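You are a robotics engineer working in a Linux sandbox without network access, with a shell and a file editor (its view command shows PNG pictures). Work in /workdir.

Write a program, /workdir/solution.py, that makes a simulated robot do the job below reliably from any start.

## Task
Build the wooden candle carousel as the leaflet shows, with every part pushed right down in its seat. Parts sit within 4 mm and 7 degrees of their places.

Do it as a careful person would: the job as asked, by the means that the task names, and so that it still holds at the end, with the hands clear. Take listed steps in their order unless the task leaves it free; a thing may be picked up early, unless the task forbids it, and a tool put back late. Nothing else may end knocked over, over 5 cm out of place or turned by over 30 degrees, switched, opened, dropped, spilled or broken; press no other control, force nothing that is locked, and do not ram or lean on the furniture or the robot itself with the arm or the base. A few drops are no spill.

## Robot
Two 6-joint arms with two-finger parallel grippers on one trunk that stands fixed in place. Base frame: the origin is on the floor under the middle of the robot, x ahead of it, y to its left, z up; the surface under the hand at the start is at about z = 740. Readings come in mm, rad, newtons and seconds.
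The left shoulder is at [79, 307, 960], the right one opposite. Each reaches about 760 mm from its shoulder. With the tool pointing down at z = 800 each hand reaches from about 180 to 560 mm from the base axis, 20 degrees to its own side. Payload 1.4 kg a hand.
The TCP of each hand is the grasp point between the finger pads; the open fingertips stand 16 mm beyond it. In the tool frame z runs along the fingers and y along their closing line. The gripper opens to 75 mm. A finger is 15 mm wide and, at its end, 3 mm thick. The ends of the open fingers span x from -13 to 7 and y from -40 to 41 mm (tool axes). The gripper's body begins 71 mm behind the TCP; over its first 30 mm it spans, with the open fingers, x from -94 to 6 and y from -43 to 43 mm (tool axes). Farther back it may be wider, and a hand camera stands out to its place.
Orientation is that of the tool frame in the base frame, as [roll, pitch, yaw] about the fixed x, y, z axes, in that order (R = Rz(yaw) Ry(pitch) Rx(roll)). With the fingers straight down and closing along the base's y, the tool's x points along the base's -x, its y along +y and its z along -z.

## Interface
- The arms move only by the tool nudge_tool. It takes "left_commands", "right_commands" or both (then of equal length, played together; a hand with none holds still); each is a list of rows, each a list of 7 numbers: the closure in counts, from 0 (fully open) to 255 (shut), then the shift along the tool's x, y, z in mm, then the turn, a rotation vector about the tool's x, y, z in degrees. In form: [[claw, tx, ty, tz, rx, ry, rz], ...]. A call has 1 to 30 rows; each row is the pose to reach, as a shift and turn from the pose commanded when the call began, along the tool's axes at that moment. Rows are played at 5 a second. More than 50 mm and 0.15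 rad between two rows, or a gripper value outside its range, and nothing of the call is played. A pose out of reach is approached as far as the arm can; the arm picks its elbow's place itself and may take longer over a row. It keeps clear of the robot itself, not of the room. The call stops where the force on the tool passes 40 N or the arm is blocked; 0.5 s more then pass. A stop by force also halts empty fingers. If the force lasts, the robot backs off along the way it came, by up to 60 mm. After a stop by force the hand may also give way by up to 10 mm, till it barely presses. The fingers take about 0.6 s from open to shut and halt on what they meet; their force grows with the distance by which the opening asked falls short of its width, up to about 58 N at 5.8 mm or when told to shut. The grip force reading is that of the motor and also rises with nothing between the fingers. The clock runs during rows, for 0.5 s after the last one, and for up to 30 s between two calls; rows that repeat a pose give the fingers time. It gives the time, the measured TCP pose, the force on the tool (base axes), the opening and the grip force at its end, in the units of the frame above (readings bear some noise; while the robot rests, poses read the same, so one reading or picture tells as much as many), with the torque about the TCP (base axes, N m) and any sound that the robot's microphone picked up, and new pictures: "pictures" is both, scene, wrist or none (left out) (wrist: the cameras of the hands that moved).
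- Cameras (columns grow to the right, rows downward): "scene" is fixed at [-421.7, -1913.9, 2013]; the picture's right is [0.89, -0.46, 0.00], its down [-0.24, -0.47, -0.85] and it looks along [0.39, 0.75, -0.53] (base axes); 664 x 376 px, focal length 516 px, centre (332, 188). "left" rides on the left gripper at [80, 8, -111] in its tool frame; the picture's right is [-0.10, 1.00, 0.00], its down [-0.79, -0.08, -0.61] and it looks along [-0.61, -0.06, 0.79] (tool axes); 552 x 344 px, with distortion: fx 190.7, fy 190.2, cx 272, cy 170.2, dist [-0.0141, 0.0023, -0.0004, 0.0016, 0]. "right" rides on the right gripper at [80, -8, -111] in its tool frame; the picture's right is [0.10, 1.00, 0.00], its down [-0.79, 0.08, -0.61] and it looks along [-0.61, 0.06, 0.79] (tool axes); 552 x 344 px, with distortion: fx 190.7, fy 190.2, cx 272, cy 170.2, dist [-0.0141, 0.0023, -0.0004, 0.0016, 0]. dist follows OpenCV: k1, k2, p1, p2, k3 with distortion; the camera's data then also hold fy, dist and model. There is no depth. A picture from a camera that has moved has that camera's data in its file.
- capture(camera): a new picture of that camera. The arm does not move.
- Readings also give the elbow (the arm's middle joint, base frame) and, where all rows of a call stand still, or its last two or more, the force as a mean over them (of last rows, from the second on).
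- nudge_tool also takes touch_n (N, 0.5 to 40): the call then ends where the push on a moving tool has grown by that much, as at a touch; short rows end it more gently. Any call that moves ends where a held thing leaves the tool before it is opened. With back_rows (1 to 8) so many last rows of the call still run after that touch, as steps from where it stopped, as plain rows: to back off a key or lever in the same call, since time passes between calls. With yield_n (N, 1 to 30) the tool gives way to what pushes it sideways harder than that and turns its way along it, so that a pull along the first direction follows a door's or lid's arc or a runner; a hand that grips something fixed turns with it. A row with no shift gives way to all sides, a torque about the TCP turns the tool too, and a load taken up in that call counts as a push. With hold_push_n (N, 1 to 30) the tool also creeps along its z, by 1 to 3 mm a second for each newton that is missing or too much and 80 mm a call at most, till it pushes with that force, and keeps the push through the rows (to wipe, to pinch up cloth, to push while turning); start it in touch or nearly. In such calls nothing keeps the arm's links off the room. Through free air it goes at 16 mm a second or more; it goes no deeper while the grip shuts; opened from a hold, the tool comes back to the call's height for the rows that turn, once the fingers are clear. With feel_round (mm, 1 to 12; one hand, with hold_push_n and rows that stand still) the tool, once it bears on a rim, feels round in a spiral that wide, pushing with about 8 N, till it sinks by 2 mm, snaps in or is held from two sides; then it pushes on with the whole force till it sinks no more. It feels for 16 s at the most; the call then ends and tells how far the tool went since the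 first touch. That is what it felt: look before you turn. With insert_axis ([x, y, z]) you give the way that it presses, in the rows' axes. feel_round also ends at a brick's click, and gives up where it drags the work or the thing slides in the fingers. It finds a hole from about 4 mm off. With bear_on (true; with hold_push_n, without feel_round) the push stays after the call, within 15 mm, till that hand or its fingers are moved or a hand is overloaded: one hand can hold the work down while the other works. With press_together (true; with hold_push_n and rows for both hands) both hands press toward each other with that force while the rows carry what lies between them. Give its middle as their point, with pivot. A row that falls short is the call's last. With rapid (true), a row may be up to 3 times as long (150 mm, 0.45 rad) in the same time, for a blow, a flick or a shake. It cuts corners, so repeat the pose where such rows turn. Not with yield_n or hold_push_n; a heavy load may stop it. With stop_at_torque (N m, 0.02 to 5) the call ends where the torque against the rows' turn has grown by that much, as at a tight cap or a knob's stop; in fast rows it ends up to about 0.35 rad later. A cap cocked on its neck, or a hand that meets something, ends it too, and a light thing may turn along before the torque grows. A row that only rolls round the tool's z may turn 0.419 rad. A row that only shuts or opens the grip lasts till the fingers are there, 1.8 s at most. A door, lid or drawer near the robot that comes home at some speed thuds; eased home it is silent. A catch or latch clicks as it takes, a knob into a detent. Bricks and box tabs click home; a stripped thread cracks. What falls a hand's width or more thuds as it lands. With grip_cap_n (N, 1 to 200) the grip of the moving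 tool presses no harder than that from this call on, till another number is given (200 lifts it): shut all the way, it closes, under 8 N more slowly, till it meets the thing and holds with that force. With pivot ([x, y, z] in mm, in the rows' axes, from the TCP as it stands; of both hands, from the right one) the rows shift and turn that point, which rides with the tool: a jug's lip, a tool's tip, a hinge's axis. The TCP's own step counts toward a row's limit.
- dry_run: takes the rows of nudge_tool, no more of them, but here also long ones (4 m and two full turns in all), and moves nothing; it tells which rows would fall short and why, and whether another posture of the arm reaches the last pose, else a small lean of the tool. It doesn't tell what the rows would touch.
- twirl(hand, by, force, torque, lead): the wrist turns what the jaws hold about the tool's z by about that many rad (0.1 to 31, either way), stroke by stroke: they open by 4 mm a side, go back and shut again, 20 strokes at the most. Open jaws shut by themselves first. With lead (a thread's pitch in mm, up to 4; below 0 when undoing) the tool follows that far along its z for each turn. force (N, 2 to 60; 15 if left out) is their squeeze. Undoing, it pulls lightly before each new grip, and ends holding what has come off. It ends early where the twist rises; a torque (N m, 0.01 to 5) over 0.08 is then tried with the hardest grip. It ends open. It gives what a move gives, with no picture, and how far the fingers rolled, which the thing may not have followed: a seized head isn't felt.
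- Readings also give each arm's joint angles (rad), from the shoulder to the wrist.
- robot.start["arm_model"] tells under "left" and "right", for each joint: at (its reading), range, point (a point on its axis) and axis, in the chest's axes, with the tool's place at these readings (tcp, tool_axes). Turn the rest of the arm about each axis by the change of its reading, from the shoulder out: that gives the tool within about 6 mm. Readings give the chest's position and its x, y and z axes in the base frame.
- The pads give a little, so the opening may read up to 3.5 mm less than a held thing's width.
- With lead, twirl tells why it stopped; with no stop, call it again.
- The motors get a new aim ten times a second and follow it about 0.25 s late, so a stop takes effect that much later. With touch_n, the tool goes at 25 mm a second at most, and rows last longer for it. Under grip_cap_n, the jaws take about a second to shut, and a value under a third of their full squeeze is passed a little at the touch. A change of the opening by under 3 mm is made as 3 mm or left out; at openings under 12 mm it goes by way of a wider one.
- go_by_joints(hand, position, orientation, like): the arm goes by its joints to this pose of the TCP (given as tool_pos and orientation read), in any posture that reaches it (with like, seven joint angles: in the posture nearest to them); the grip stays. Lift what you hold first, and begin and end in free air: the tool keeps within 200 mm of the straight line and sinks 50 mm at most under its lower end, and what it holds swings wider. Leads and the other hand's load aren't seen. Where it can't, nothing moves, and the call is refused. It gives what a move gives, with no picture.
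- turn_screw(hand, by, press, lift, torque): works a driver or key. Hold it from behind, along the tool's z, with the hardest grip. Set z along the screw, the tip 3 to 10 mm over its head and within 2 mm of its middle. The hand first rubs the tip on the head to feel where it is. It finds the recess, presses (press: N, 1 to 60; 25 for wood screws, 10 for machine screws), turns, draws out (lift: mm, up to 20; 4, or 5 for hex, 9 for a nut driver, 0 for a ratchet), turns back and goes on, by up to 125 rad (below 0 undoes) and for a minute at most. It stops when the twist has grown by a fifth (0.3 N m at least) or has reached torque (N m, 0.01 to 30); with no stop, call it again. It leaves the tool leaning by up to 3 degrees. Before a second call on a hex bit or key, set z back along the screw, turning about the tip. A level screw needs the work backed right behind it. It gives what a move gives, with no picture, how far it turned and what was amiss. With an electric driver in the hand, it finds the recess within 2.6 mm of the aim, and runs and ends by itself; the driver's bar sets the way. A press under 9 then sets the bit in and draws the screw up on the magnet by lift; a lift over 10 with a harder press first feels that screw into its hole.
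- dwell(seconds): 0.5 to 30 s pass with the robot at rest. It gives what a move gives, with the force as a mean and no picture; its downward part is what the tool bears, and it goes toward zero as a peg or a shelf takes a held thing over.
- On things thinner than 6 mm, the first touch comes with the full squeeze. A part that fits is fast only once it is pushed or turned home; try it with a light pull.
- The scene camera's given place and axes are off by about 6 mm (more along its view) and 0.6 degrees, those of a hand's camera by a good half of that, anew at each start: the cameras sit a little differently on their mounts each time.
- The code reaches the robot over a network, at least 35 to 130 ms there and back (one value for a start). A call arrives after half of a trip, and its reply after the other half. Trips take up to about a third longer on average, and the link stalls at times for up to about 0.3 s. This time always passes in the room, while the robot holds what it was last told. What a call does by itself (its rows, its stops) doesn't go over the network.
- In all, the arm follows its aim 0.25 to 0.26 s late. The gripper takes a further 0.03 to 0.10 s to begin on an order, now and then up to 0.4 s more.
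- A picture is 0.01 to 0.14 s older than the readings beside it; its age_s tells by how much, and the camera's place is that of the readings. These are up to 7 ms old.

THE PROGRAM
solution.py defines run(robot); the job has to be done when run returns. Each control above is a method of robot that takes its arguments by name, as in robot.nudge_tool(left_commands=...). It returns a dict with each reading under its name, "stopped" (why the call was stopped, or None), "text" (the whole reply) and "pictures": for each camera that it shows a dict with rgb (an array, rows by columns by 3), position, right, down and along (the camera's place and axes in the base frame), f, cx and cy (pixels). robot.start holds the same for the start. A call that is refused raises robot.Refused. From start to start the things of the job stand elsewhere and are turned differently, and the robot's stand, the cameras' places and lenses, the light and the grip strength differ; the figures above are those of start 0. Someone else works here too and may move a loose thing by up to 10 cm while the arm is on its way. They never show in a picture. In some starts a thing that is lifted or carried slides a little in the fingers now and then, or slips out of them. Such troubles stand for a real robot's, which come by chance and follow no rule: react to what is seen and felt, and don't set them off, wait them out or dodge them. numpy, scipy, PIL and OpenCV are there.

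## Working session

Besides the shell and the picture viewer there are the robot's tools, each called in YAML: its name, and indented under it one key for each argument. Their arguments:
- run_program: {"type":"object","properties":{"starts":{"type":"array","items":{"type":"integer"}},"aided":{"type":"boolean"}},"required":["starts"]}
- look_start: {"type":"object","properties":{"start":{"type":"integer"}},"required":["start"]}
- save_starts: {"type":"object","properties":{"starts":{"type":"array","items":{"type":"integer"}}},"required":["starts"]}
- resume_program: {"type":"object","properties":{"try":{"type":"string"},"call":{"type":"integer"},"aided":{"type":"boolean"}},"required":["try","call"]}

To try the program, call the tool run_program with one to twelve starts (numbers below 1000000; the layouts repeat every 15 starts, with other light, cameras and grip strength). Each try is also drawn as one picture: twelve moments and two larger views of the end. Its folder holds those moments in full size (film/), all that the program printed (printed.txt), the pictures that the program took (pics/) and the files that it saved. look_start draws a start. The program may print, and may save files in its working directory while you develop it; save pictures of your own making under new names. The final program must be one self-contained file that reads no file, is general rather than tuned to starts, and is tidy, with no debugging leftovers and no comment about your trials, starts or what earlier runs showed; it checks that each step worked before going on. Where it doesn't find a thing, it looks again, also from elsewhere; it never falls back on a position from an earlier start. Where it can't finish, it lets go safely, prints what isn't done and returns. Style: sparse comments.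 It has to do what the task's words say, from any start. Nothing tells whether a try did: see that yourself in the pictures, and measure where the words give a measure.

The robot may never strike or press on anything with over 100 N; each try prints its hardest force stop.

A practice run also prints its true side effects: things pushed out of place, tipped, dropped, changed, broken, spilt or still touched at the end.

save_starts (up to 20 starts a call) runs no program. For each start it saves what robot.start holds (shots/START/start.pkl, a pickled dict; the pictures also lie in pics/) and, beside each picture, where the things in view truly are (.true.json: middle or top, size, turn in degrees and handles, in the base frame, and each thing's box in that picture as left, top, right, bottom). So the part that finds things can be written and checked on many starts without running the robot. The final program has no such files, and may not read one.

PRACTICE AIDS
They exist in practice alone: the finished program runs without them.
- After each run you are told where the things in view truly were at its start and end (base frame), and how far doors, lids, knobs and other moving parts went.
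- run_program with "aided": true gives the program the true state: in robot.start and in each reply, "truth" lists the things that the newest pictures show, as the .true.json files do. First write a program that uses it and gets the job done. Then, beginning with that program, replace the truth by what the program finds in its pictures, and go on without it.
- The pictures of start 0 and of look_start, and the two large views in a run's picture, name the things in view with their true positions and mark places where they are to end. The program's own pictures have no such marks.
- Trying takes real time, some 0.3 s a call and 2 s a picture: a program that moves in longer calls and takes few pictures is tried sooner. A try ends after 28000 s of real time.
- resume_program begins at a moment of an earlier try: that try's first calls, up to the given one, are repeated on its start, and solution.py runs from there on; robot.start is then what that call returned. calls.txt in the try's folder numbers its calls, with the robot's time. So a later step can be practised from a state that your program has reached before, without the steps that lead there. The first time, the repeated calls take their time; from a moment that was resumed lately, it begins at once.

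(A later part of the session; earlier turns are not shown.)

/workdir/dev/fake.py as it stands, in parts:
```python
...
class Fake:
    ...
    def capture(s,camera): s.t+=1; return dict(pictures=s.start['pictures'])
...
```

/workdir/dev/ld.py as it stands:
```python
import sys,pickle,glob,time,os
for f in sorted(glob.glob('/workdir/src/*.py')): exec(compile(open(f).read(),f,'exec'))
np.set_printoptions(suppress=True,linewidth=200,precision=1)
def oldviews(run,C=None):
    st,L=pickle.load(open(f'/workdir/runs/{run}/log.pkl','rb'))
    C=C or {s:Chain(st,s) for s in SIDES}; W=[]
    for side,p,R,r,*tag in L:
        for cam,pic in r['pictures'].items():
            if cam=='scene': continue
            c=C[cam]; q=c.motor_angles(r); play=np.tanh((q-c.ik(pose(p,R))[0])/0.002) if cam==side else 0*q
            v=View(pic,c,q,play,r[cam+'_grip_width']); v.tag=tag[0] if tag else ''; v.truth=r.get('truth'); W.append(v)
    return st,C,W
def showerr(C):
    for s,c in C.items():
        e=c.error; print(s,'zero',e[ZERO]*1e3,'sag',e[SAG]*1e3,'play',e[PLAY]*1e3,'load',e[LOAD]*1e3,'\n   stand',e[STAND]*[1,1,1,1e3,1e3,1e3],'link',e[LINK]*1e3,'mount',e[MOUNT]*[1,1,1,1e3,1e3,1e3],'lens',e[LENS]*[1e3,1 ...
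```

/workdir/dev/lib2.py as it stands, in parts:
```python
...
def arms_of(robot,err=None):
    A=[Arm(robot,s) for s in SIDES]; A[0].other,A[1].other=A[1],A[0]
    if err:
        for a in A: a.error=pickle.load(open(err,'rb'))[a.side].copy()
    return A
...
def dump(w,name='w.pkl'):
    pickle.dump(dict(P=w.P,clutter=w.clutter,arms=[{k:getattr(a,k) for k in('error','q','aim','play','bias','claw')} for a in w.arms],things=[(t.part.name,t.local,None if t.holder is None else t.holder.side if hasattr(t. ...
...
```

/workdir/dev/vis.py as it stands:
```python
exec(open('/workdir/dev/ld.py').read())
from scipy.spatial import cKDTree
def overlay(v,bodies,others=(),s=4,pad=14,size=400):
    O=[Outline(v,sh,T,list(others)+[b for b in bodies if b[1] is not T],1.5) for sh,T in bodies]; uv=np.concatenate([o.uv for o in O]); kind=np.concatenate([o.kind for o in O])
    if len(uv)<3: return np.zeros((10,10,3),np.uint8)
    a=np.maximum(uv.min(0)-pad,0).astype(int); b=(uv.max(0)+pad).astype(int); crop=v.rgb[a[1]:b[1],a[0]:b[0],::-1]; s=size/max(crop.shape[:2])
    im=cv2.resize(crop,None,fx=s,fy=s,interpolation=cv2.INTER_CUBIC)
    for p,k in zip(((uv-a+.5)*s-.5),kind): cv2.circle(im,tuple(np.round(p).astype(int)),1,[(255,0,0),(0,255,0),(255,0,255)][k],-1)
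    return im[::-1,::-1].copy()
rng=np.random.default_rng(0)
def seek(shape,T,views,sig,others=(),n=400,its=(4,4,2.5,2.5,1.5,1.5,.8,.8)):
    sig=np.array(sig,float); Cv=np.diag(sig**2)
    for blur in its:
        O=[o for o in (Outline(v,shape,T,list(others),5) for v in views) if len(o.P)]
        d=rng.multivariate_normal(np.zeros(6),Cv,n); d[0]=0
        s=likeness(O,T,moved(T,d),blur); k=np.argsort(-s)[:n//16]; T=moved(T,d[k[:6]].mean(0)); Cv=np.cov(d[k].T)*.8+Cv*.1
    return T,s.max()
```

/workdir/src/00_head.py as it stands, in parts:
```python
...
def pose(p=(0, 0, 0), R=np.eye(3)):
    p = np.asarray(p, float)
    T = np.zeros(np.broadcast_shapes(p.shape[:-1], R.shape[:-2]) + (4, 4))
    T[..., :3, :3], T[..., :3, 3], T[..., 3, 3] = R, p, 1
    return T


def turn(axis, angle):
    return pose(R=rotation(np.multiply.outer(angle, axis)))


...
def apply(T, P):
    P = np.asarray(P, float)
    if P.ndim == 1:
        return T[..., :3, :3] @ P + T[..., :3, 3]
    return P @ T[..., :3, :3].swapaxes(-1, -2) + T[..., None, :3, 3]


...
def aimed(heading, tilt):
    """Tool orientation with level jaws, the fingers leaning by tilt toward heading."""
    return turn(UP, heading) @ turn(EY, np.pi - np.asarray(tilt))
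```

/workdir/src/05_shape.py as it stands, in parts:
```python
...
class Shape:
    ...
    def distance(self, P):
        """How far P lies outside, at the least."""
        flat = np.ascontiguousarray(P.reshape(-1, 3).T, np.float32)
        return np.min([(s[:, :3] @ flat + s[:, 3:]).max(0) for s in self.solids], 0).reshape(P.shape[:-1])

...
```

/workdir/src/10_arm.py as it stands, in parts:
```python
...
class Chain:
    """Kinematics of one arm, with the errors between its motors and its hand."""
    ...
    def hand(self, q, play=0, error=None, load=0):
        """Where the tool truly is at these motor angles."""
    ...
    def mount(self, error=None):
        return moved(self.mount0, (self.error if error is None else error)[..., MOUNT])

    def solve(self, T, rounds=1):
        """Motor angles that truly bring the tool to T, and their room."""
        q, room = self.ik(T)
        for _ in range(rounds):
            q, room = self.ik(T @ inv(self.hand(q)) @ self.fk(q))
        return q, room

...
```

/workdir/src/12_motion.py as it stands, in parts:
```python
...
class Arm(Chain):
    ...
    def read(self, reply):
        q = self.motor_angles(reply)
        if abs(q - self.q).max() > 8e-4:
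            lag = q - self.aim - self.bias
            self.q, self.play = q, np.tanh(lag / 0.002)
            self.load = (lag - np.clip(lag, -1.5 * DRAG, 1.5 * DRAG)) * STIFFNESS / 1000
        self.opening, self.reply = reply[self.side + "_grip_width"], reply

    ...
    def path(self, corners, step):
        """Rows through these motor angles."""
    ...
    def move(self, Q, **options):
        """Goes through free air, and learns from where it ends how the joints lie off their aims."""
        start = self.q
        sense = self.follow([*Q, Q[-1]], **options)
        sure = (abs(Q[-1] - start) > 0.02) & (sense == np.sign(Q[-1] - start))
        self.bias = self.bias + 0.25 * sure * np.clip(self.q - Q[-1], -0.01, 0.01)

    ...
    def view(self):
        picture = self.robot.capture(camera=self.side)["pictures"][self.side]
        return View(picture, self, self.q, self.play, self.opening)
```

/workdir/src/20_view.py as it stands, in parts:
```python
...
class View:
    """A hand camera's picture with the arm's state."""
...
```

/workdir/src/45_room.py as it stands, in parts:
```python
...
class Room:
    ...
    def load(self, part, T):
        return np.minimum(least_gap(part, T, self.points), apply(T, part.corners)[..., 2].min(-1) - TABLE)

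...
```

View /workdir/v/a.png

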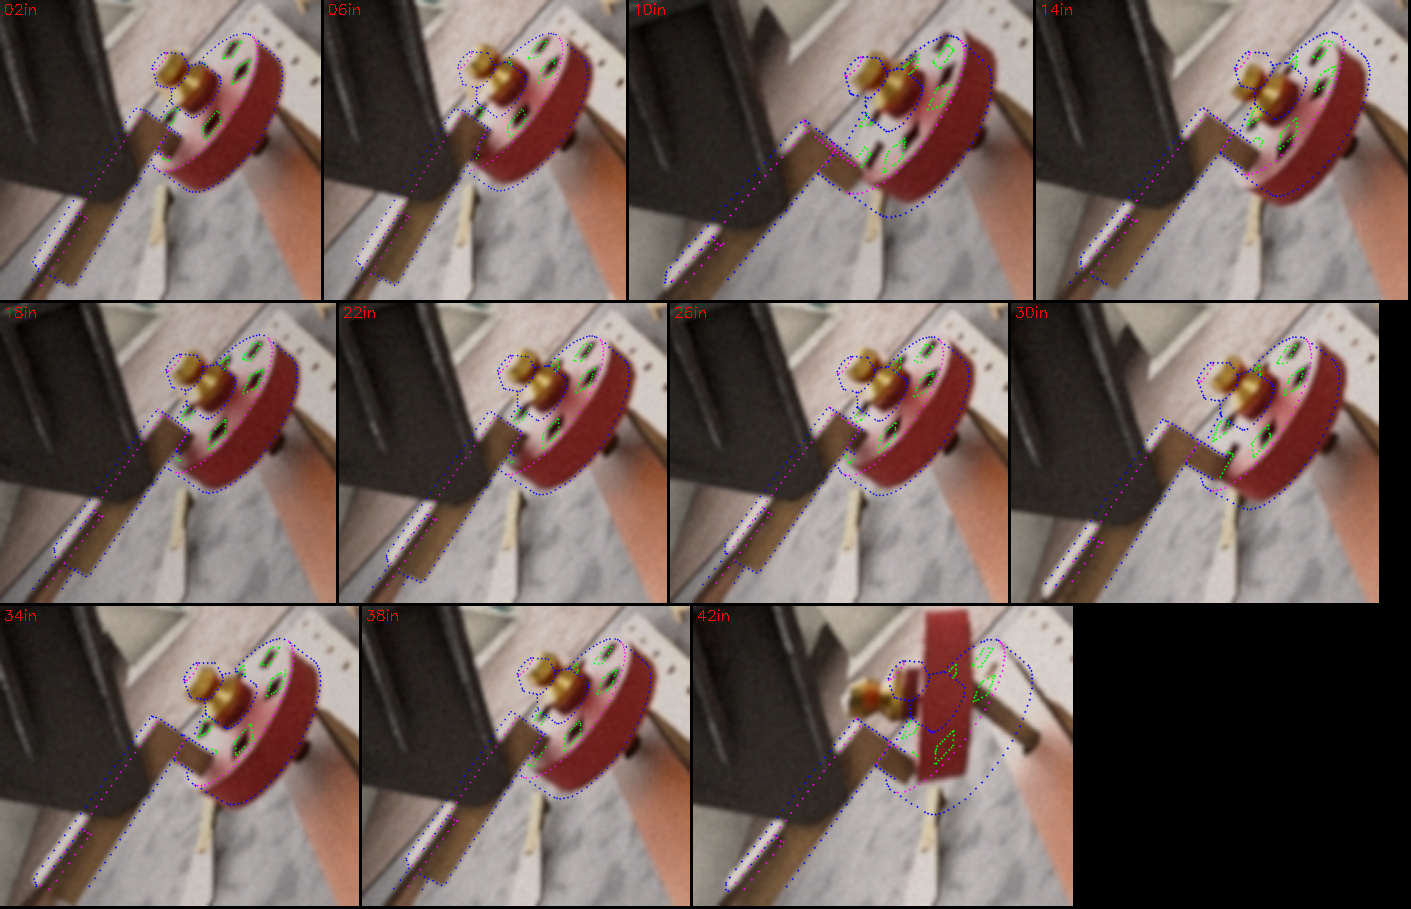

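```bash
cd /workdir && export OMP_NUM_THREADS=1 OPENBLAS_NUM_THREADS=1
cat > src/60_survey.py <<'E'

# ---------------------------------------------------------------- survey

# From the shoulder, outward positive: azimuth, radius, height, tilt, lean, roll.
SURVEY = [(48, 480, 1000, 30, 0, 95), (22, 530, 990, 37, 12, 105), (-6, 520, 1020, 37, -12, 100), (-34, 540, 995, 39, 5, 90),
          (-55, 380, 990, 12, 0, -50), (-30, 290, 1010, -8, -14, -10), (-8, 400, 1070, 22, 10, 0), (12, 260, 995, -14, 0, 25),
          (45, 300, 1030, 0, 16, 20), (30, 500, 1000, 33, -8, -90), (0, 540, 990, 38, 10, -105), (-28, 500, 1030, 35, -10, -100),
          (-48, 520, 990, 35, 0, -80)]


def survey_poses(arm):
    poses = []
    for azimuth, radius, height, tilt, lean, roll in SURVEY:
        azimuth, lean, roll = np.array([azimuth, lean, roll]) * arm.sign * DEG
        spot = [*arm.points[0, :2] + radius * np.array([np.cos(azimuth), np.sin(azimuth)]), height]
        poses.append(pose(spot) @ aimed(azimuth, tilt * DEG) @ turn(EX, lean) @ turn(UP, roll))
    return np.array(poses)


def parked(arm):
    return arm.solve(pose([290, 510 * arm.sign, 1040]) @ aimed(0.7 * arm.sign, 0.3))[0]


def survey(arms):
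    """Pictures of the table from well above all things, one arm at a time."""
    views = [arm.view() for arm in arms]
    for arm in arms:
        arm.move(arm.path([arm.q, parked(arm)], 40))
    for arm in arms:
        for q in arm.solve(survey_poses(arm))[0]:
            arm.move(arm.path([arm.q, q], 40))
            views.append(arm.view())
        arm.move(arm.path([arm.q, parked(arm)], 40))
    return views
E
python3 - <<'E'
exec(open('/workdir/dev/ld.py').read())
for n in range(15):
    st=pickle.load(open(f'shots/{n}/start.pkl','rb')); print(n,st['chest position'],st['left_tool_pos'],st['right_tool_pos'])
for s in SIDES:
    c=Chain(st,s); T=survey_poses(c); q,room=c.solve(T); print(room.round(2)*100)
    Q=[parked(c),*q,parked(c)]; P=np.concatenate([np.linspace(a,b,20) for a,b in itertools.pairwise(Q)]); H=c.hand(P); pts=apply(H,np.r_[BODY_TIPS,FINGERTIPS+[0,40,0],FINGERTIPS-[0,40,0]])
    print('min z',pts[...,2].min(),'max x',pts[...,0].max(),'y',pts[...,1].min(),pts[...,1].max(),'chest',CHEST.distance(pts).min(), 'rows',len(Arm.path(c,Q,40)))
    C=c.hand(q)@c.mount(); print(np.c_[C[:,:3,3],C[:,:3,2]*100].round())
E
```

```text
0 [-0.2, 0.1, 959.9] [294.0, 410.4, 960.0] [313.8, -238.4, 1009.6]
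1 [-0.1, 0.0, 960.0] [290.7, 411.5, 959.3] [276.2, -188.1, 1022.1]
2 [0.1, -0.1, 959.8] [290.4, 420.5, 987.5] [331.5, -214.1, 988.8]
3 [-0.1, -0.1, 960.0] [301.2, 152.1, 1026.2] [303.3, -137.8, 1016.3]
4 [-0.2, -0.0, 960.0] [310.8, 366.5, 980.2] [308.5, -389.1, 961.2]
5 [-0.0, -0.1, 960.0] [290.5, 414.7, 956.8] [325.8, -215.1, 961.1]
6 [-0.1, -0.1, 960.0] [240.8, 484.6, 1007.5] [316.1, -106.0, 961.7]
7 [-0.0, -0.2, 959.9] [303.9, 382.2, 956.3] [364.4, -294.5, 962.2]
8 [-0.1, -0.1, 959.9] [300.7, 144.1, 960.6] [312.4, -115.4, 961.2]
9 [0.0, 0.0, 959.9] [342.0, 196.2, 960.5] [311.0, -126.1, 961.8]
10 [-0.1, -0.2, 960.0] [247.3, 479.2, 1010.5] [257.9, -85.7, 996.2]
11 [-0.1, 0.3, 960.1] [266.0, 294.9, 995.6] [271.5, -7.7, 960.7]
12 [-0.0, -0.2, 959.9] [304.3, 386.6, 958.1] [284.4, -273.3, 1027.0]
13 [-0.0, 0.1, 959.9] [285.3, 429.1, 958.2] [297.9, -150.9, 1017.7]
14 [-0.1, 0.1, 960.1] [287.7, 419.8, 958.4] [226.0, -501.7, 959.0]
[50. 24. 46. 48. 33. -9. 15. -8. -4. 50. 36. 34. 46.]
min z 945.8455978536382 max x 641.7638343588701 y -125.32959577607959 696.529010035224 chest 109.4635 rows 130
[[ 294.  678. 1104.   65.  -18.  -74.]
 [ 484.  576. 1081.   48.  -59.  -65.]
 [ 525.  304. 1133.   36.  -45.  -81.]
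 [ 509.  105. 1081.   -3.  -79.  -61.]
 [ 186.   22. 1087.   69.  -24.  -68.]
 [ 239.  159. 1126.   55.   -4.  -83.]
 [ 346.  287. 1140.   82.  -31.  -48.]
 [ 266.  386. 1119.   38.  -24.  -89.]
 [ 175.  507. 1127.   72.    6.  -69.]
 [ 488.  438. 1078.    2.   83.  -55.]
 [ 534.  241. 1095.   47.   46.  -76.]
 [ 411.    2. 1111.   65.   49.  -58.]
 [ 296.  -77. 1068.   83.   -4.  -55.]]
[50. 24. 46. 48. 33. -9. 15. -8. -5. 50. 36. 34. 46.]
min z 945.8539043014388 max x 641.7706799330174 y -696.3244905087827 125.53835152063618 chest 109.45947 rows 130
[[ 294. -678. 1104.   65.   18.  -74.]
 [ 484. -576. 1081.   48.   59.  -65.]
 [ 525. -304. 1133.   36.   45.  -81.]
 [ 509. -105. 1081.   -3.   79.  -61.]
 [ 186.  -22. 1087.   69.   24.  -68.]
 [ 239. -159. 1126.   55.    4.  -83.]
 [ 346. -287. 1140.   82.   31.  -48.]
 [ 266. -386. 1119.   38.   24.  -89.]
 [ 175. -506. 1127.   72.   -6.  -69.]
 [ 488. -438. 1078.    2.  -83.  -55.]
 [ 534. -241. 1095.   47.  -46.  -76.]
 [ 411.   -2. 1111.   65.  -49.  -58.]
 [ 296.   78. 1068.   83.    4.  -55.]]
```

```bash
cd /workdir && export OMP_NUM_THREADS=1 OPENBLAS_NUM_THREADS=1 && python3 - <<'E'
s=open('src/60_survey.py').read()
a=s.index('SURVEY = ['); b=s.index('def survey_poses')
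s=s[:a]+'''SURVEY = [(48, 480, 1015, 32, 0, 95), (22, 530, 1010, 41, 12, 105), (-6, 520, 1030, 39, -12, 100), (-34, 540, 1015, 42, 5, 90),
          (-55, 380, 1020, 18, 0, 20), (-30, 290, 1015, 4, -14, -45), (-8, 400, 1070, 28, 10, 0), (12, 240, 1010, -2, 0, 25),
          (45, 320, 1030, 12, 16, -20), (30, 500, 1020, 36, -8, -90), (0, 540, 1010, 41, 10, -105), (-28, 500, 1040, 38, -10, -100),
          (-48, 520, 1015, 38, 0, -80)]


'''+s[b:]
open('src/60_survey.py','w').write(s)
exec(open('/workdir/dev/ld.py').read())
st=pickle.load(open(f'shots/3/start.pkl','rb'))
for s in SIDES[:1]:
    c=Chain(st,s); T=survey_poses(c); q,room=c.solve(T); print(room.round(2)*100, c.solve(c.hand(parked(c)))[1])
    Q=[parked(c),*q,parked(c)]; P=np.array([np.linspace(a,b,20) for a,b in itertools.pairwise(Q)]); H=c.hand(P); pts=apply(H,np.r_[BODY_TIPS,FINGERTIPS+[0,40,0],FINGERTIPS-[0,40,0]])
    print('min z',pts[...,2].min((1,2)),'max x',pts[...,0].max(),'y',pts[...,1].min(),pts[...,1].max(),'chest',CHEST.distance(pts).min(), 'rows',len(Arm.path(c,Q,40)))
E
cat > solution.py <<'E'
exec(open('/workdir/dev/lib2.py').read())
def run(robot):
    A=arms_of(robot); globals()['STRICT']=False; Arm.move=_move; TR=[]
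    _view=Arm.view
    def view(self):
        r=self.robot.capture(camera=self.side); TR.extend(r.get('truth') or []); return View(r['pictures'][self.side],self,self.q,self.play,self.opening)
    Arm.view=view
    V=survey(A)
    pickle.dump((robot.start,[(v.chain.side,dict(rgb=v.rgb,f=v.lens[0],fy=v.lens[1],cx=v.lens[2],cy=v.lens[3],dist=v.dist),v.q,v.play,v.opening) for v in V],TR,[{k:getattr(a,k) for k in('q','aim','play','bias','claw')} for a in A]),open('survey.pkl','wb'))
E
python3 dev/fake.py 3
```

```text
[50. 24. 46. 49. 33. 12. 33.  7. 18. 51. 35. 34. 46.] 0.2716624887357595
min z [980.1 971.1 971.1 976.  972.4 993.2 993.2 993.3 992.8 978.9 972.6 972.6 977.5 977.5] max x 641.0847222184718 y -125.16208927900072 693.1486059016186 chest 118.02902 rows 129
ok, time 110.40000000000002
```

run_program:
  starts: [0,1,2,3,4,5,6,7]
  aided: true

```text
start 0: the program ran to its end; ended at 84 s after 58 calls; force stops 0; side effects: none; picture: runs/031_start0/film.png
truly, at the start (base frame, mm): carousel base middle [397.0, -146.0, 758.0], turned 84.0 degrees; spindle middle [458.0, 118.0, 839.0], turned -90.0 degrees; white turntable middle [565.0, 50.0, 753.0], turned -87.0 degrees; green tree middle [637.0, 231.0, 771.0], turned -64.0 degrees; green tree middle [592.0, 187.0, 771.0], turned -2.0 degrees; green tree middle [331.0, 38.0, 771.0], turned 51.0 degrees; turned pillar middle [460.0, 170.0, 825.0], turned -90.0 degrees; turned pillar middle [460.0, 66.0, 825.0], turned -90.0 degrees; crossbar middle [550.0, -400.0, 747.0], turned -90.0 degrees; red hub middle [488.0, 296.0, 759.0], turned 165.0 degrees; vane middle [448.0, -308.0, 768.0], turned 0.0 degrees; vane middle [448.0, -356.0, 768.0], turned 0.0 degrees; vane middle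 [336.0, -376.0, 747.0], turned -82.0 degrees; vane middle [503.0, -578.0, 747.0], turned 131.0 degrees; vane middle [615.0, -343.0, 747.0], turned 49.0 degrees; vane middle [580.0, -488.0, 754.0], turned 126.0 degrees
truly, at the end (base frame, mm): carousel base middle [397.0, -146.0, 758.0], turned 84.0 degrees; spindle middle [458.0, 118.0, 839.0], turned -90.0 degrees; white turntable middle [565.0, 50.0, 753.0], turned -87.0 degrees; green tree middle [331.0, 38.0, 771.0], turned 51.0 degrees; turned pillar middle [460.0, 170.0, 825.0], turned -90.0 degrees; turned pillar middle [460.0, 66.0, 825.0], turned -90.0 degrees; crossbar middle [550.0, -400.0, 747.0], turned -90.0 degrees; red hub middle [488.0, 296.0, 759.0], turned 165.0 degrees; vane middle [448.0, -308.0, 768.0], turned 0.0 degrees; vane middle [448.0, -356.0, 768.0], turned 0.0 degrees; vane middle [336.0, -376.0, 747.0], turned -82.0 degrees; vane middle [503.0, -578.0, 747.0], turned 131.0 degrees; vane middle [615.0, -343.0, 747.0], turned 49.0 degrees; vane middle [580.0, -488.0, 754.0], turned 126.0 degrees; red candle middle [460.0, 222.0, 778.0], turned -90.0 degrees; red candle middle [460.0, 14.0, 778.0], turned -90.0 degrees

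start 1: the program ran to its end; ended at 85 s after 58 calls; force stops 0; side effects: none; picture: runs/031_start1/film.png
truly, at the start (base frame, mm): carousel base middle [448.0, -127.0, 758.0], turned -108.0 degrees; spindle middle [464.0, 151.0, 839.0], turned -86.0 degrees; white turntable middle [604.0, 71.0, 753.0], turned -180.0 degrees; green tree middle [311.0, 152.0, 771.0], turned -165.0 degrees; green tree middle [326.0, 228.0, 771.0], turned 155.0 degrees; green tree middle [321.0, 43.0, 771.0], turned -66.0 degrees; turned pillar middle [463.0, 203.0, 825.0], turned -86.0 degrees; turned pillar middle [470.0, 99.0, 825.0], turned -86.0 degrees; crossbar middle [641.0, -290.0, 747.0], turned -85.0 degrees; red hub middle [575.0, 196.0, 759.0], turned -126.0 degrees; vane middle [474.0, -304.0, 768.0], turned 1.0 degrees; vane middle [582.0, -385.0, 747.0], turned 69.0 degrees; vane middle [443.0, -592.0, 760.0], turned 32.0 degrees; vane middle [478.0, -448.0, 768.0], turned 1.0 degrees; vane middle [560.0, -521.0, 747.0], turned -174.0 degrees; vane middle [327.0, -410.0, 747.0], turned -175.0 degrees
truly, at the end (base frame, mm): carousel base middle [448.0, -127.0, 758.0], turned -108.0 degrees; spindle middle [464.0, 151.0, 839.0], turned -86.0 degrees; white turntable middle [604.0, 71.0, 753.0], turned -180.0 degrees; green tree middle [311.0, 152.0, 771.0], turned -165.0 degrees; green tree middle [326.0, 228.0, 771.0], turned 155.0 degrees; green tree middle [321.0, 43.0, 771.0], turned -66.0 degrees; turned pillar middle [463.0, 203.0, 825.0], turned -86.0 degrees; turned pillar middle [470.0, 99.0, 825.0], turned -86.0 degrees; crossbar middle [641.0, -290.0, 747.0], turned -85.0 degrees; red hub middle [575.0, 196.0, 759.0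], turned -126.0 degrees; vane middle [474.0, -304.0, 768.0], turned 1.0 degrees; vane middle [582.0, -385.0, 747.0], turned 69.0 degrees; vane middle [443.0, -592.0, 760.0], turned 32.0 degrees; vane middle [478.0, -448.0, 768.0], turned 1.0 degrees; vane middle [560.0, -521.0, 747.0], turned -174.0 degrees; vane middle [327.0, -410.0, 747.0], turned -175.0 degrees

start 2: the program ran to its end; ended at 81 s after 58 calls; force stops 0; side effects: none; picture: runs/031_start2/film.png
truly, at the start (base frame, mm): carousel base middle [564.0, -104.0, 758.0], turned -92.0 degrees; spindle middle [508.0, 168.0, 839.0], turned -90.0 degrees; white turntable middle [707.0, 346.0, 753.0], turned 21.0 degrees; green tree middle [468.0, 322.0, 771.0], turned -13.0 degrees; green tree middle [356.0, -63.0, 771.0], turned 40.0 degrees; green tree middle [406.0, 281.0, 771.0], turned 94.0 degrees; turned pillar middle [510.0, 220.0, 825.0], turned -90.0 degrees; turned pillar middle [510.0, 116.0, 825.0], turned -90.0 degrees; crossbar middle [563.0, -328.0, 747.0], turned 96.0 degrees; red hub middle [690.0, 133.0, 759.0], turned 26.0 degrees; vane middle [475.0, -290.0, 769.0], turned -160.0 degrees; vane middle [389.0, -294.0, 747.0], turned 65.0 degrees; vane middle [658.0, -291.0, 747.0], turned 109.0 degrees; vane middle [546.0, -496.0, 747.0], turned -148.0 degrees; vane middle [634.0, -429.0, 747.0], turned -99.0 degrees; vane middle [373.0, -418.0, 751.0], turned 165.0 degrees
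truly, at the end (base frame, mm): carousel base middle [564.0, -104.0, 758.0], turned -92.0 degrees; spindle middle [508.0, 168.0, 839.0], turned -90.0 degrees; white turntable middle [707.0, 346.0, 753.0], turned 21.0 degrees; green tree middle [468.0, 322.0, 771.0], turned -13.0 degrees; green tree middle [356.0, -63.0, 771.0], turned 40.0 degrees; green tree middle [406.0, 281.0, 771.0], turned 94.0 degrees; turned pillar middle [510.0, 220.0, 825.0], turned -90.0 degrees; turned pillar middle [510.0, 116.0, 825.0], turned -90.0 degrees; crossbar middle [563.0, -328.0, 747.0], turned 96.0 degrees; red hub middle [690.0, 133.0, 759.0], turned 26.0 degrees; vane middle [475.0, -290.0, 769.0], turned -160.0 degrees; vane middle [389.0, -294.0, 747.0], turned 65.0 degrees; vane middle [658.0, -291.0, 747.0], turned 109.0 degrees; vane middle [546.0, -496.0, 747.0], turned -148.0 degrees; vane middle [634.0, -429.0, 747.0], turned -99.0 degrees; vane middle [373.0, -418.0, 751.0], turned 165.0 degrees

start 3: the program ran to its end; ended at 83 s after 58 calls; force stops 0; side effects: none; picture: runs/031_start3/film.png
truly, at the start (base frame, mm): carousel base middle [475.0, -100.0, 758.0], turned -90.0 degrees; spindle middle [461.0, 157.0, 839.0], turned -92.0 degrees; white turntable middle [605.0, 68.0, 753.0], turned -85.0 degrees; green tree middle [313.0, 302.0, 771.0], turned 157.0 degrees; green tree middle [555.0, 305.0, 771.0], turned -62.0 degrees; green tree middle [352.0, 174.0, 771.0], turned 43.0 degrees; turned pillar middle [465.0, 209.0, 825.0], turned -92.0 degrees; turned pillar middle [462.0, 105.0, 825.0], turned -92.0 degrees; crossbar middle [571.0, -394.0, 747.0], turned -84.0 degrees; red hub middle [762.0, 191.0, 759.0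], turned 136.0 degrees; vane middle [628.0, -133.0, 747.0], turned -103.0 degrees; vane middle [405.0, -266.0, 769.0], turned -115.0 degrees; vane middle [317.0, -34.0, 747.0], turned 113.0 degrees; vane middle [503.0, -299.0, 747.0], turned -102.0 degrees; vane middle [592.0, -443.0, 757.0], turned 166.0 degrees; vane middle [326.0, -390.0, 751.0], turned 128.0 degrees
truly, at the end (base frame, mm): carousel base middle [475.0, -100.0, 758.0], turned -90.0 degrees; spindle middle [461.0, 157.0, 839.0], turned -92.0 degrees; white turntable middle [605.0, 68.0, 753.0], turned -85.0 degrees; green tree middle [313.0, 302.0, 771.0], turned 157.0 degrees; green tree middle [555.0, 305.0, 771.0], turned -62.0 degrees; green tree middle [352.0, 174.0, 771.0], turned 43.0 degrees; turned pillar middle [465.0, 209.0, 825.0], turned -92.0 degrees; turned pillar middle [462.0, 105.0, 825.0], turned -92.0 degrees; crossbar middle [571.0, -394.0, 747.0], turned -84.0 degrees; vane middle [628.0, -133.0, 747.0], turned -103.0 degrees; vane middle [405.0, -266.0, 769.0], turned -115.0 degrees; vane middle [317.0, -34.0, 747.0], turned 113.0 degrees; vane middle [503.0, -299.0, 747.0], turned -102.0 degrees; vane middle [592.0, -443.0, 757.0], turned 166.0 degrees; vane middle [326.0, -390.0, 751.0], turned 128.0 degrees; red candle middle [467.0, 261.0, 778.0], turned -92.0 degrees

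start 4: the program ran to its end; ended at 85 s after 58 calls; force stops 0; side effects: none; picture: runs/031_start4/film.png
truly, at the start (base frame, mm): carousel base middle [452.0, -183.0, 758.0], turned 179.0 degrees; spindle middle [458.0, 68.0, 839.0], turned -90.0 degrees; white turntable middle [580.0, 33.0, 753.0], turned 79.0 degrees; green tree middle [379.0, 255.0, 771.0], turned -6.0 degrees; green tree middle [635.0, -92.0, 771.0], turned -11.0 degrees; green tree middle [349.0, -8.0, 771.0], turned 135.0 degrees; turned pillar middle [460.0, 120.0, 825.0], turned -90.0 degrees; turned pillar middle [460.0, 16.0, 825.0], turned -90.0 degrees; crossbar middle [561.0, -472.0, 747.0], turned -72.0 degrees; red hub middle [633.0, 168.0, 759.0], turned 47.0 degrees; vane middle [324.0, -376.0, 747.0], turned -4.0 degrees; vane middle [476.0, -367.0, 747.0], turned -105.0 degrees; vane middle [507.0, -627.0, 747.0], turned 75.0 degrees; vane middle [591.0, -547.0, 756.0], turned 104.0 degrees; vane middle [364.0, -499.0, 751.0], turned -105.0 degrees; vane middle [572.0, -457.0, 753.0], turned -170.0 degrees
truly, at the end (base frame, mm): carousel base middle [452.0, -183.0, 758.0], turned 179.0 degrees; spindle middle [458.0, 68.0, 839.0], turned -90.0 degrees; white turntable middle [580.0, 33.0, 753.0], turned 79.0 degrees; green tree middle [379.0, 255.0, 771.0], turned -6.0 degrees; green tree middle [635.0, -92.0, 771.0], turned -11.0 degrees; green tree middle [349.0, -8.0, 771.0], turned 135.0 degrees; turned pillar middle [460.0, 120.0, 825.0], turned -90.0 degrees; turned pillar middle [460.0, 16.0, 825.0], turned -90.0 degrees; crossbar middle [561.0, -472.0, 747.0], turned -72.0 degrees; red hub middle [633.0, 168.0, 759.0], turned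 47.0 degrees; vane middle [324.0, -376.0, 747.0], turned -4.0 degrees; vane middle [476.0, -367.0, 747.0], turned -105.0 degrees; vane middle [507.0, -627.0, 747.0], turned 75.0 degrees; vane middle [591.0, -547.0, 756.0], turned 104.0 degrees; vane middle [364.0, -499.0, 751.0], turned -105.0 degrees; vane middle [572.0, -457.0, 753.0], turned -170.0 degrees

start 5: the program ran to its end; ended at 81 s after 58 calls; force stops 0; side effects: none; picture: runs/031_start5/film.png
truly, at the start (base frame, mm): carousel base middle [558.0, -143.0, 758.0], turned -93.0 degrees; spindle middle [464.0, 106.0, 839.0], turned -97.0 degrees; white turntable middle [587.0, 97.0, 753.0], turned -102.0 degrees; green tree middle [560.0, 303.0, 771.0], turned -78.0 degrees; green tree middle [434.0, 296.0, 771.0], turned -93.0 degrees; green tree middle [496.0, 298.0, 771.0], turned 7.0 degrees; turned pillar middle [473.0, 157.0, 825.0], turned -97.0 degrees; turned pillar middle [460.0, 54.0, 825.0], turned -97.0 degrees; crossbar middle [651.0, -495.0, 747.0], turned -25.0 degrees; red hub middle [699.0, 280.0, 759.0], turned -108.0 degrees; vane middle [357.0, -355.0, 747.0], turned 57.0 degrees; vane middle [631.0, -319.0, 747.0], turned 68.0 degrees; vane middle [480.0, -443.0, 768.0], turned -5.0 degrees; vane middle [476.0, -490.0, 768.0], turned -5.0 degrees; vane middle [410.0, -568.0, 769.0], turned -74.0 degrees; vane middle [558.0, -586.0, 747.0], turned -19.0 degrees
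truly, at the end (base frame, mm): carousel base middle [558.0, -143.0, 758.0], turned -93.0 degrees; spindle middle [464.0, 106.0, 839.0], turned -97.0 degrees; white turntable middle [587.0, 97.0, 753.0], turned -102.0 degrees; green tree middle [560.0, 303.0, 771.0], turned -78.0 degrees; green tree middle [434.0, 296.0, 771.0], turned -93.0 degrees; green tree middle [496.0, 298.0, 771.0], turned 7.0 degrees; turned pillar middle [473.0, 157.0, 825.0], turned -97.0 degrees; turned pillar middle [460.0, 54.0, 825.0], turned -97.0 degrees; crossbar middle [651.0, -495.0, 747.0], turned -25.0 degrees; red hub middle [699.0, 280.0, 759.0], turned -108.0 degrees; vane middle [357.0, -355.0, 747.0], turned 57.0 degrees; vane middle [631.0, -319.0, 747.0], turned 68.0 degrees; vane middle [480.0, -443.0, 768.0], turned -5.0 degrees; vane middle [476.0, -490.0, 768.0], turned -5.0 degrees; vane middle [410.0, -568.0, 769.0], turned -74.0 degrees; vane middle [558.0, -586.0, 747.0], turned -19.0 degrees

start 6: the program ran to its end; ended at 86 s after 58 calls; force stops 0; side effects: none; picture: runs/031_start6/film.png
truly, at the start (base frame, mm): carousel base middle [525.0, 50.0, 758.0], turned -90.0 degrees; spindle middle [517.0, 315.0, 839.0], turned -93.0 degrees; white turntable middle [636.0, 277.0, 753.0], turned -106.0 degrees; green tree middle [600.0, 442.0, 771.0], turned 91.0 degrees; green tree middle [408.0, 190.0, 771.0], turned 172.0 degrees; green tree middle [353.0, -19.0, 771.0], turned 96.0 degrees; turned pillar middle [522.0, 367.0, 825.0], turned -93.0 degrees; turned pillar middle [517.0, 263.0, 825.0], turned -93.0 degrees; crossbar middle [296.0, -258.0, 747.0], turned 119.0 degrees; red hub middle [296.0, 282.0, 759.0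], turned -117.0 degrees; vane middle [665.0, 25.0, 747.0], turned 75.0 degrees; vane middle [367.0, -84.0, 747.0], turned -31.0 degrees; vane middle [647.0, -102.0, 747.0], turned -27.0 degrees; vane middle [618.0, -270.0, 747.0], turned 151.0 degrees; vane middle [494.0, -400.0, 769.0], turned 36.0 degrees; vane middle [604.0, -391.0, 751.0], turned -126.0 degrees
truly, at the end (base frame, mm): carousel base middle [525.0, 50.0, 758.0], turned -90.0 degrees; spindle middle [517.0, 315.0, 839.0], turned -93.0 degrees; white turntable middle [636.0, 277.0, 753.0], turned -106.0 degrees; green tree middle [600.0, 442.0, 771.0], turned 91.0 degrees; green tree middle [408.0, 190.0, 771.0], turned 172.0 degrees; green tree middle [353.0, -19.0, 771.0], turned 96.0 degrees; turned pillar middle [522.0, 367.0, 825.0], turned -93.0 degrees; turned pillar middle [517.0, 263.0, 825.0], turned -93.0 degrees; crossbar middle [296.0, -258.0, 747.0], turned 119.0 degrees; red hub middle [296.0, 282.0, 759.0], turned -117.0 degrees; vane middle [665.0, 25.0, 747.0], turned 75.0 degrees; vane middle [367.0, -84.0, 747.0], turned -31.0 degrees; vane middle [647.0, -102.0, 747.0], turned -27.0 degrees; vane middle [618.0, -270.0, 747.0], turned 151.0 degrees; vane middle [494.0, -400.0, 769.0], turned 36.0 degrees; vane middle [604.0, -391.0, 751.0], turned -126.0 degrees

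start 7: the program ran to its end; ended at 82 s after 58 calls; force stops 0; side effects: none; picture: runs/031_start7/film.png
truly, at the start (base frame, mm): carousel base middle [430.0, -208.0, 758.0], turned -89.0 degrees; spindle middle [458.0, 68.0, 839.0], turned -90.0 degrees; white turntable middle [654.0, 151.0, 753.0], turned 98.0 degrees; green tree middle [354.0, 194.0, 771.0], turned 179.0 degrees; green tree middle [578.0, -67.0, 771.0], turned -8.0 degrees; green tree middle [327.0, 109.0, 771.0], turned -100.0 degrees; turned pillar middle [460.0, 120.0, 825.0], turned -90.0 degrees; turned pillar middle [460.0, 16.0, 825.0], turned -90.0 degrees; crossbar middle [635.0, -221.0, 747.0], turned -100.0 degrees; red hub middle [539.0, 188.0, 759.0], turned 141.0 degrees; vane middle [335.0, -369.0, 747.0], turned 8.0 degrees; vane middle [504.0, -386.0, 747.0], turned -141.0 degrees; vane middle [321.0, -527.0, 747.0], turned 138.0 degrees; vane middle [599.0, -469.0, 747.0], turned 59.0 degrees; vane middle [507.0, -656.0, 751.0], turned -16.0 degrees; vane middle [497.0, -554.0, 751.0], turned -81.0 degrees
truly, at the end (base frame, mm): carousel base middle [430.0, -208.0, 758.0], turned -89.0 degrees; spindle middle [458.0, 68.0, 839.0], turned -90.0 degrees; white turntable middle [654.0, 151.0, 753.0], turned 98.0 degrees; green tree middle [354.0, 194.0, 771.0], turned 179.0 degrees; green tree middle [578.0, -67.0, 771.0], turned -8.0 degrees; green tree middle [327.0, 109.0, 771.0], turned -100.0 degrees; turned pillar middle [460.0, 120.0, 825.0], turned -90.0 degrees; turned pillar middle [460.0, 16.0, 825.0], turned -90.0 degrees; crossbar middle [635.0, -221.0, 747.0], turned -100.0 degrees; red hub middle [539.0, 188.0, 759.0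], turned 141.0 degrees; vane middle [335.0, -369.0, 747.0], turned 8.0 degrees; vane middle [504.0, -386.0, 747.0], turned -141.0 degrees; vane middle [321.0, -527.0, 747.0], turned 138.0 degrees; vane middle [599.0, -469.0, 747.0], turned 59.0 degrees; vane middle [507.0, -656.0, 751.0], turned -16.0 degrees; vane middle [497.0, -554.0, 751.0], turned -81.0 degrees
```

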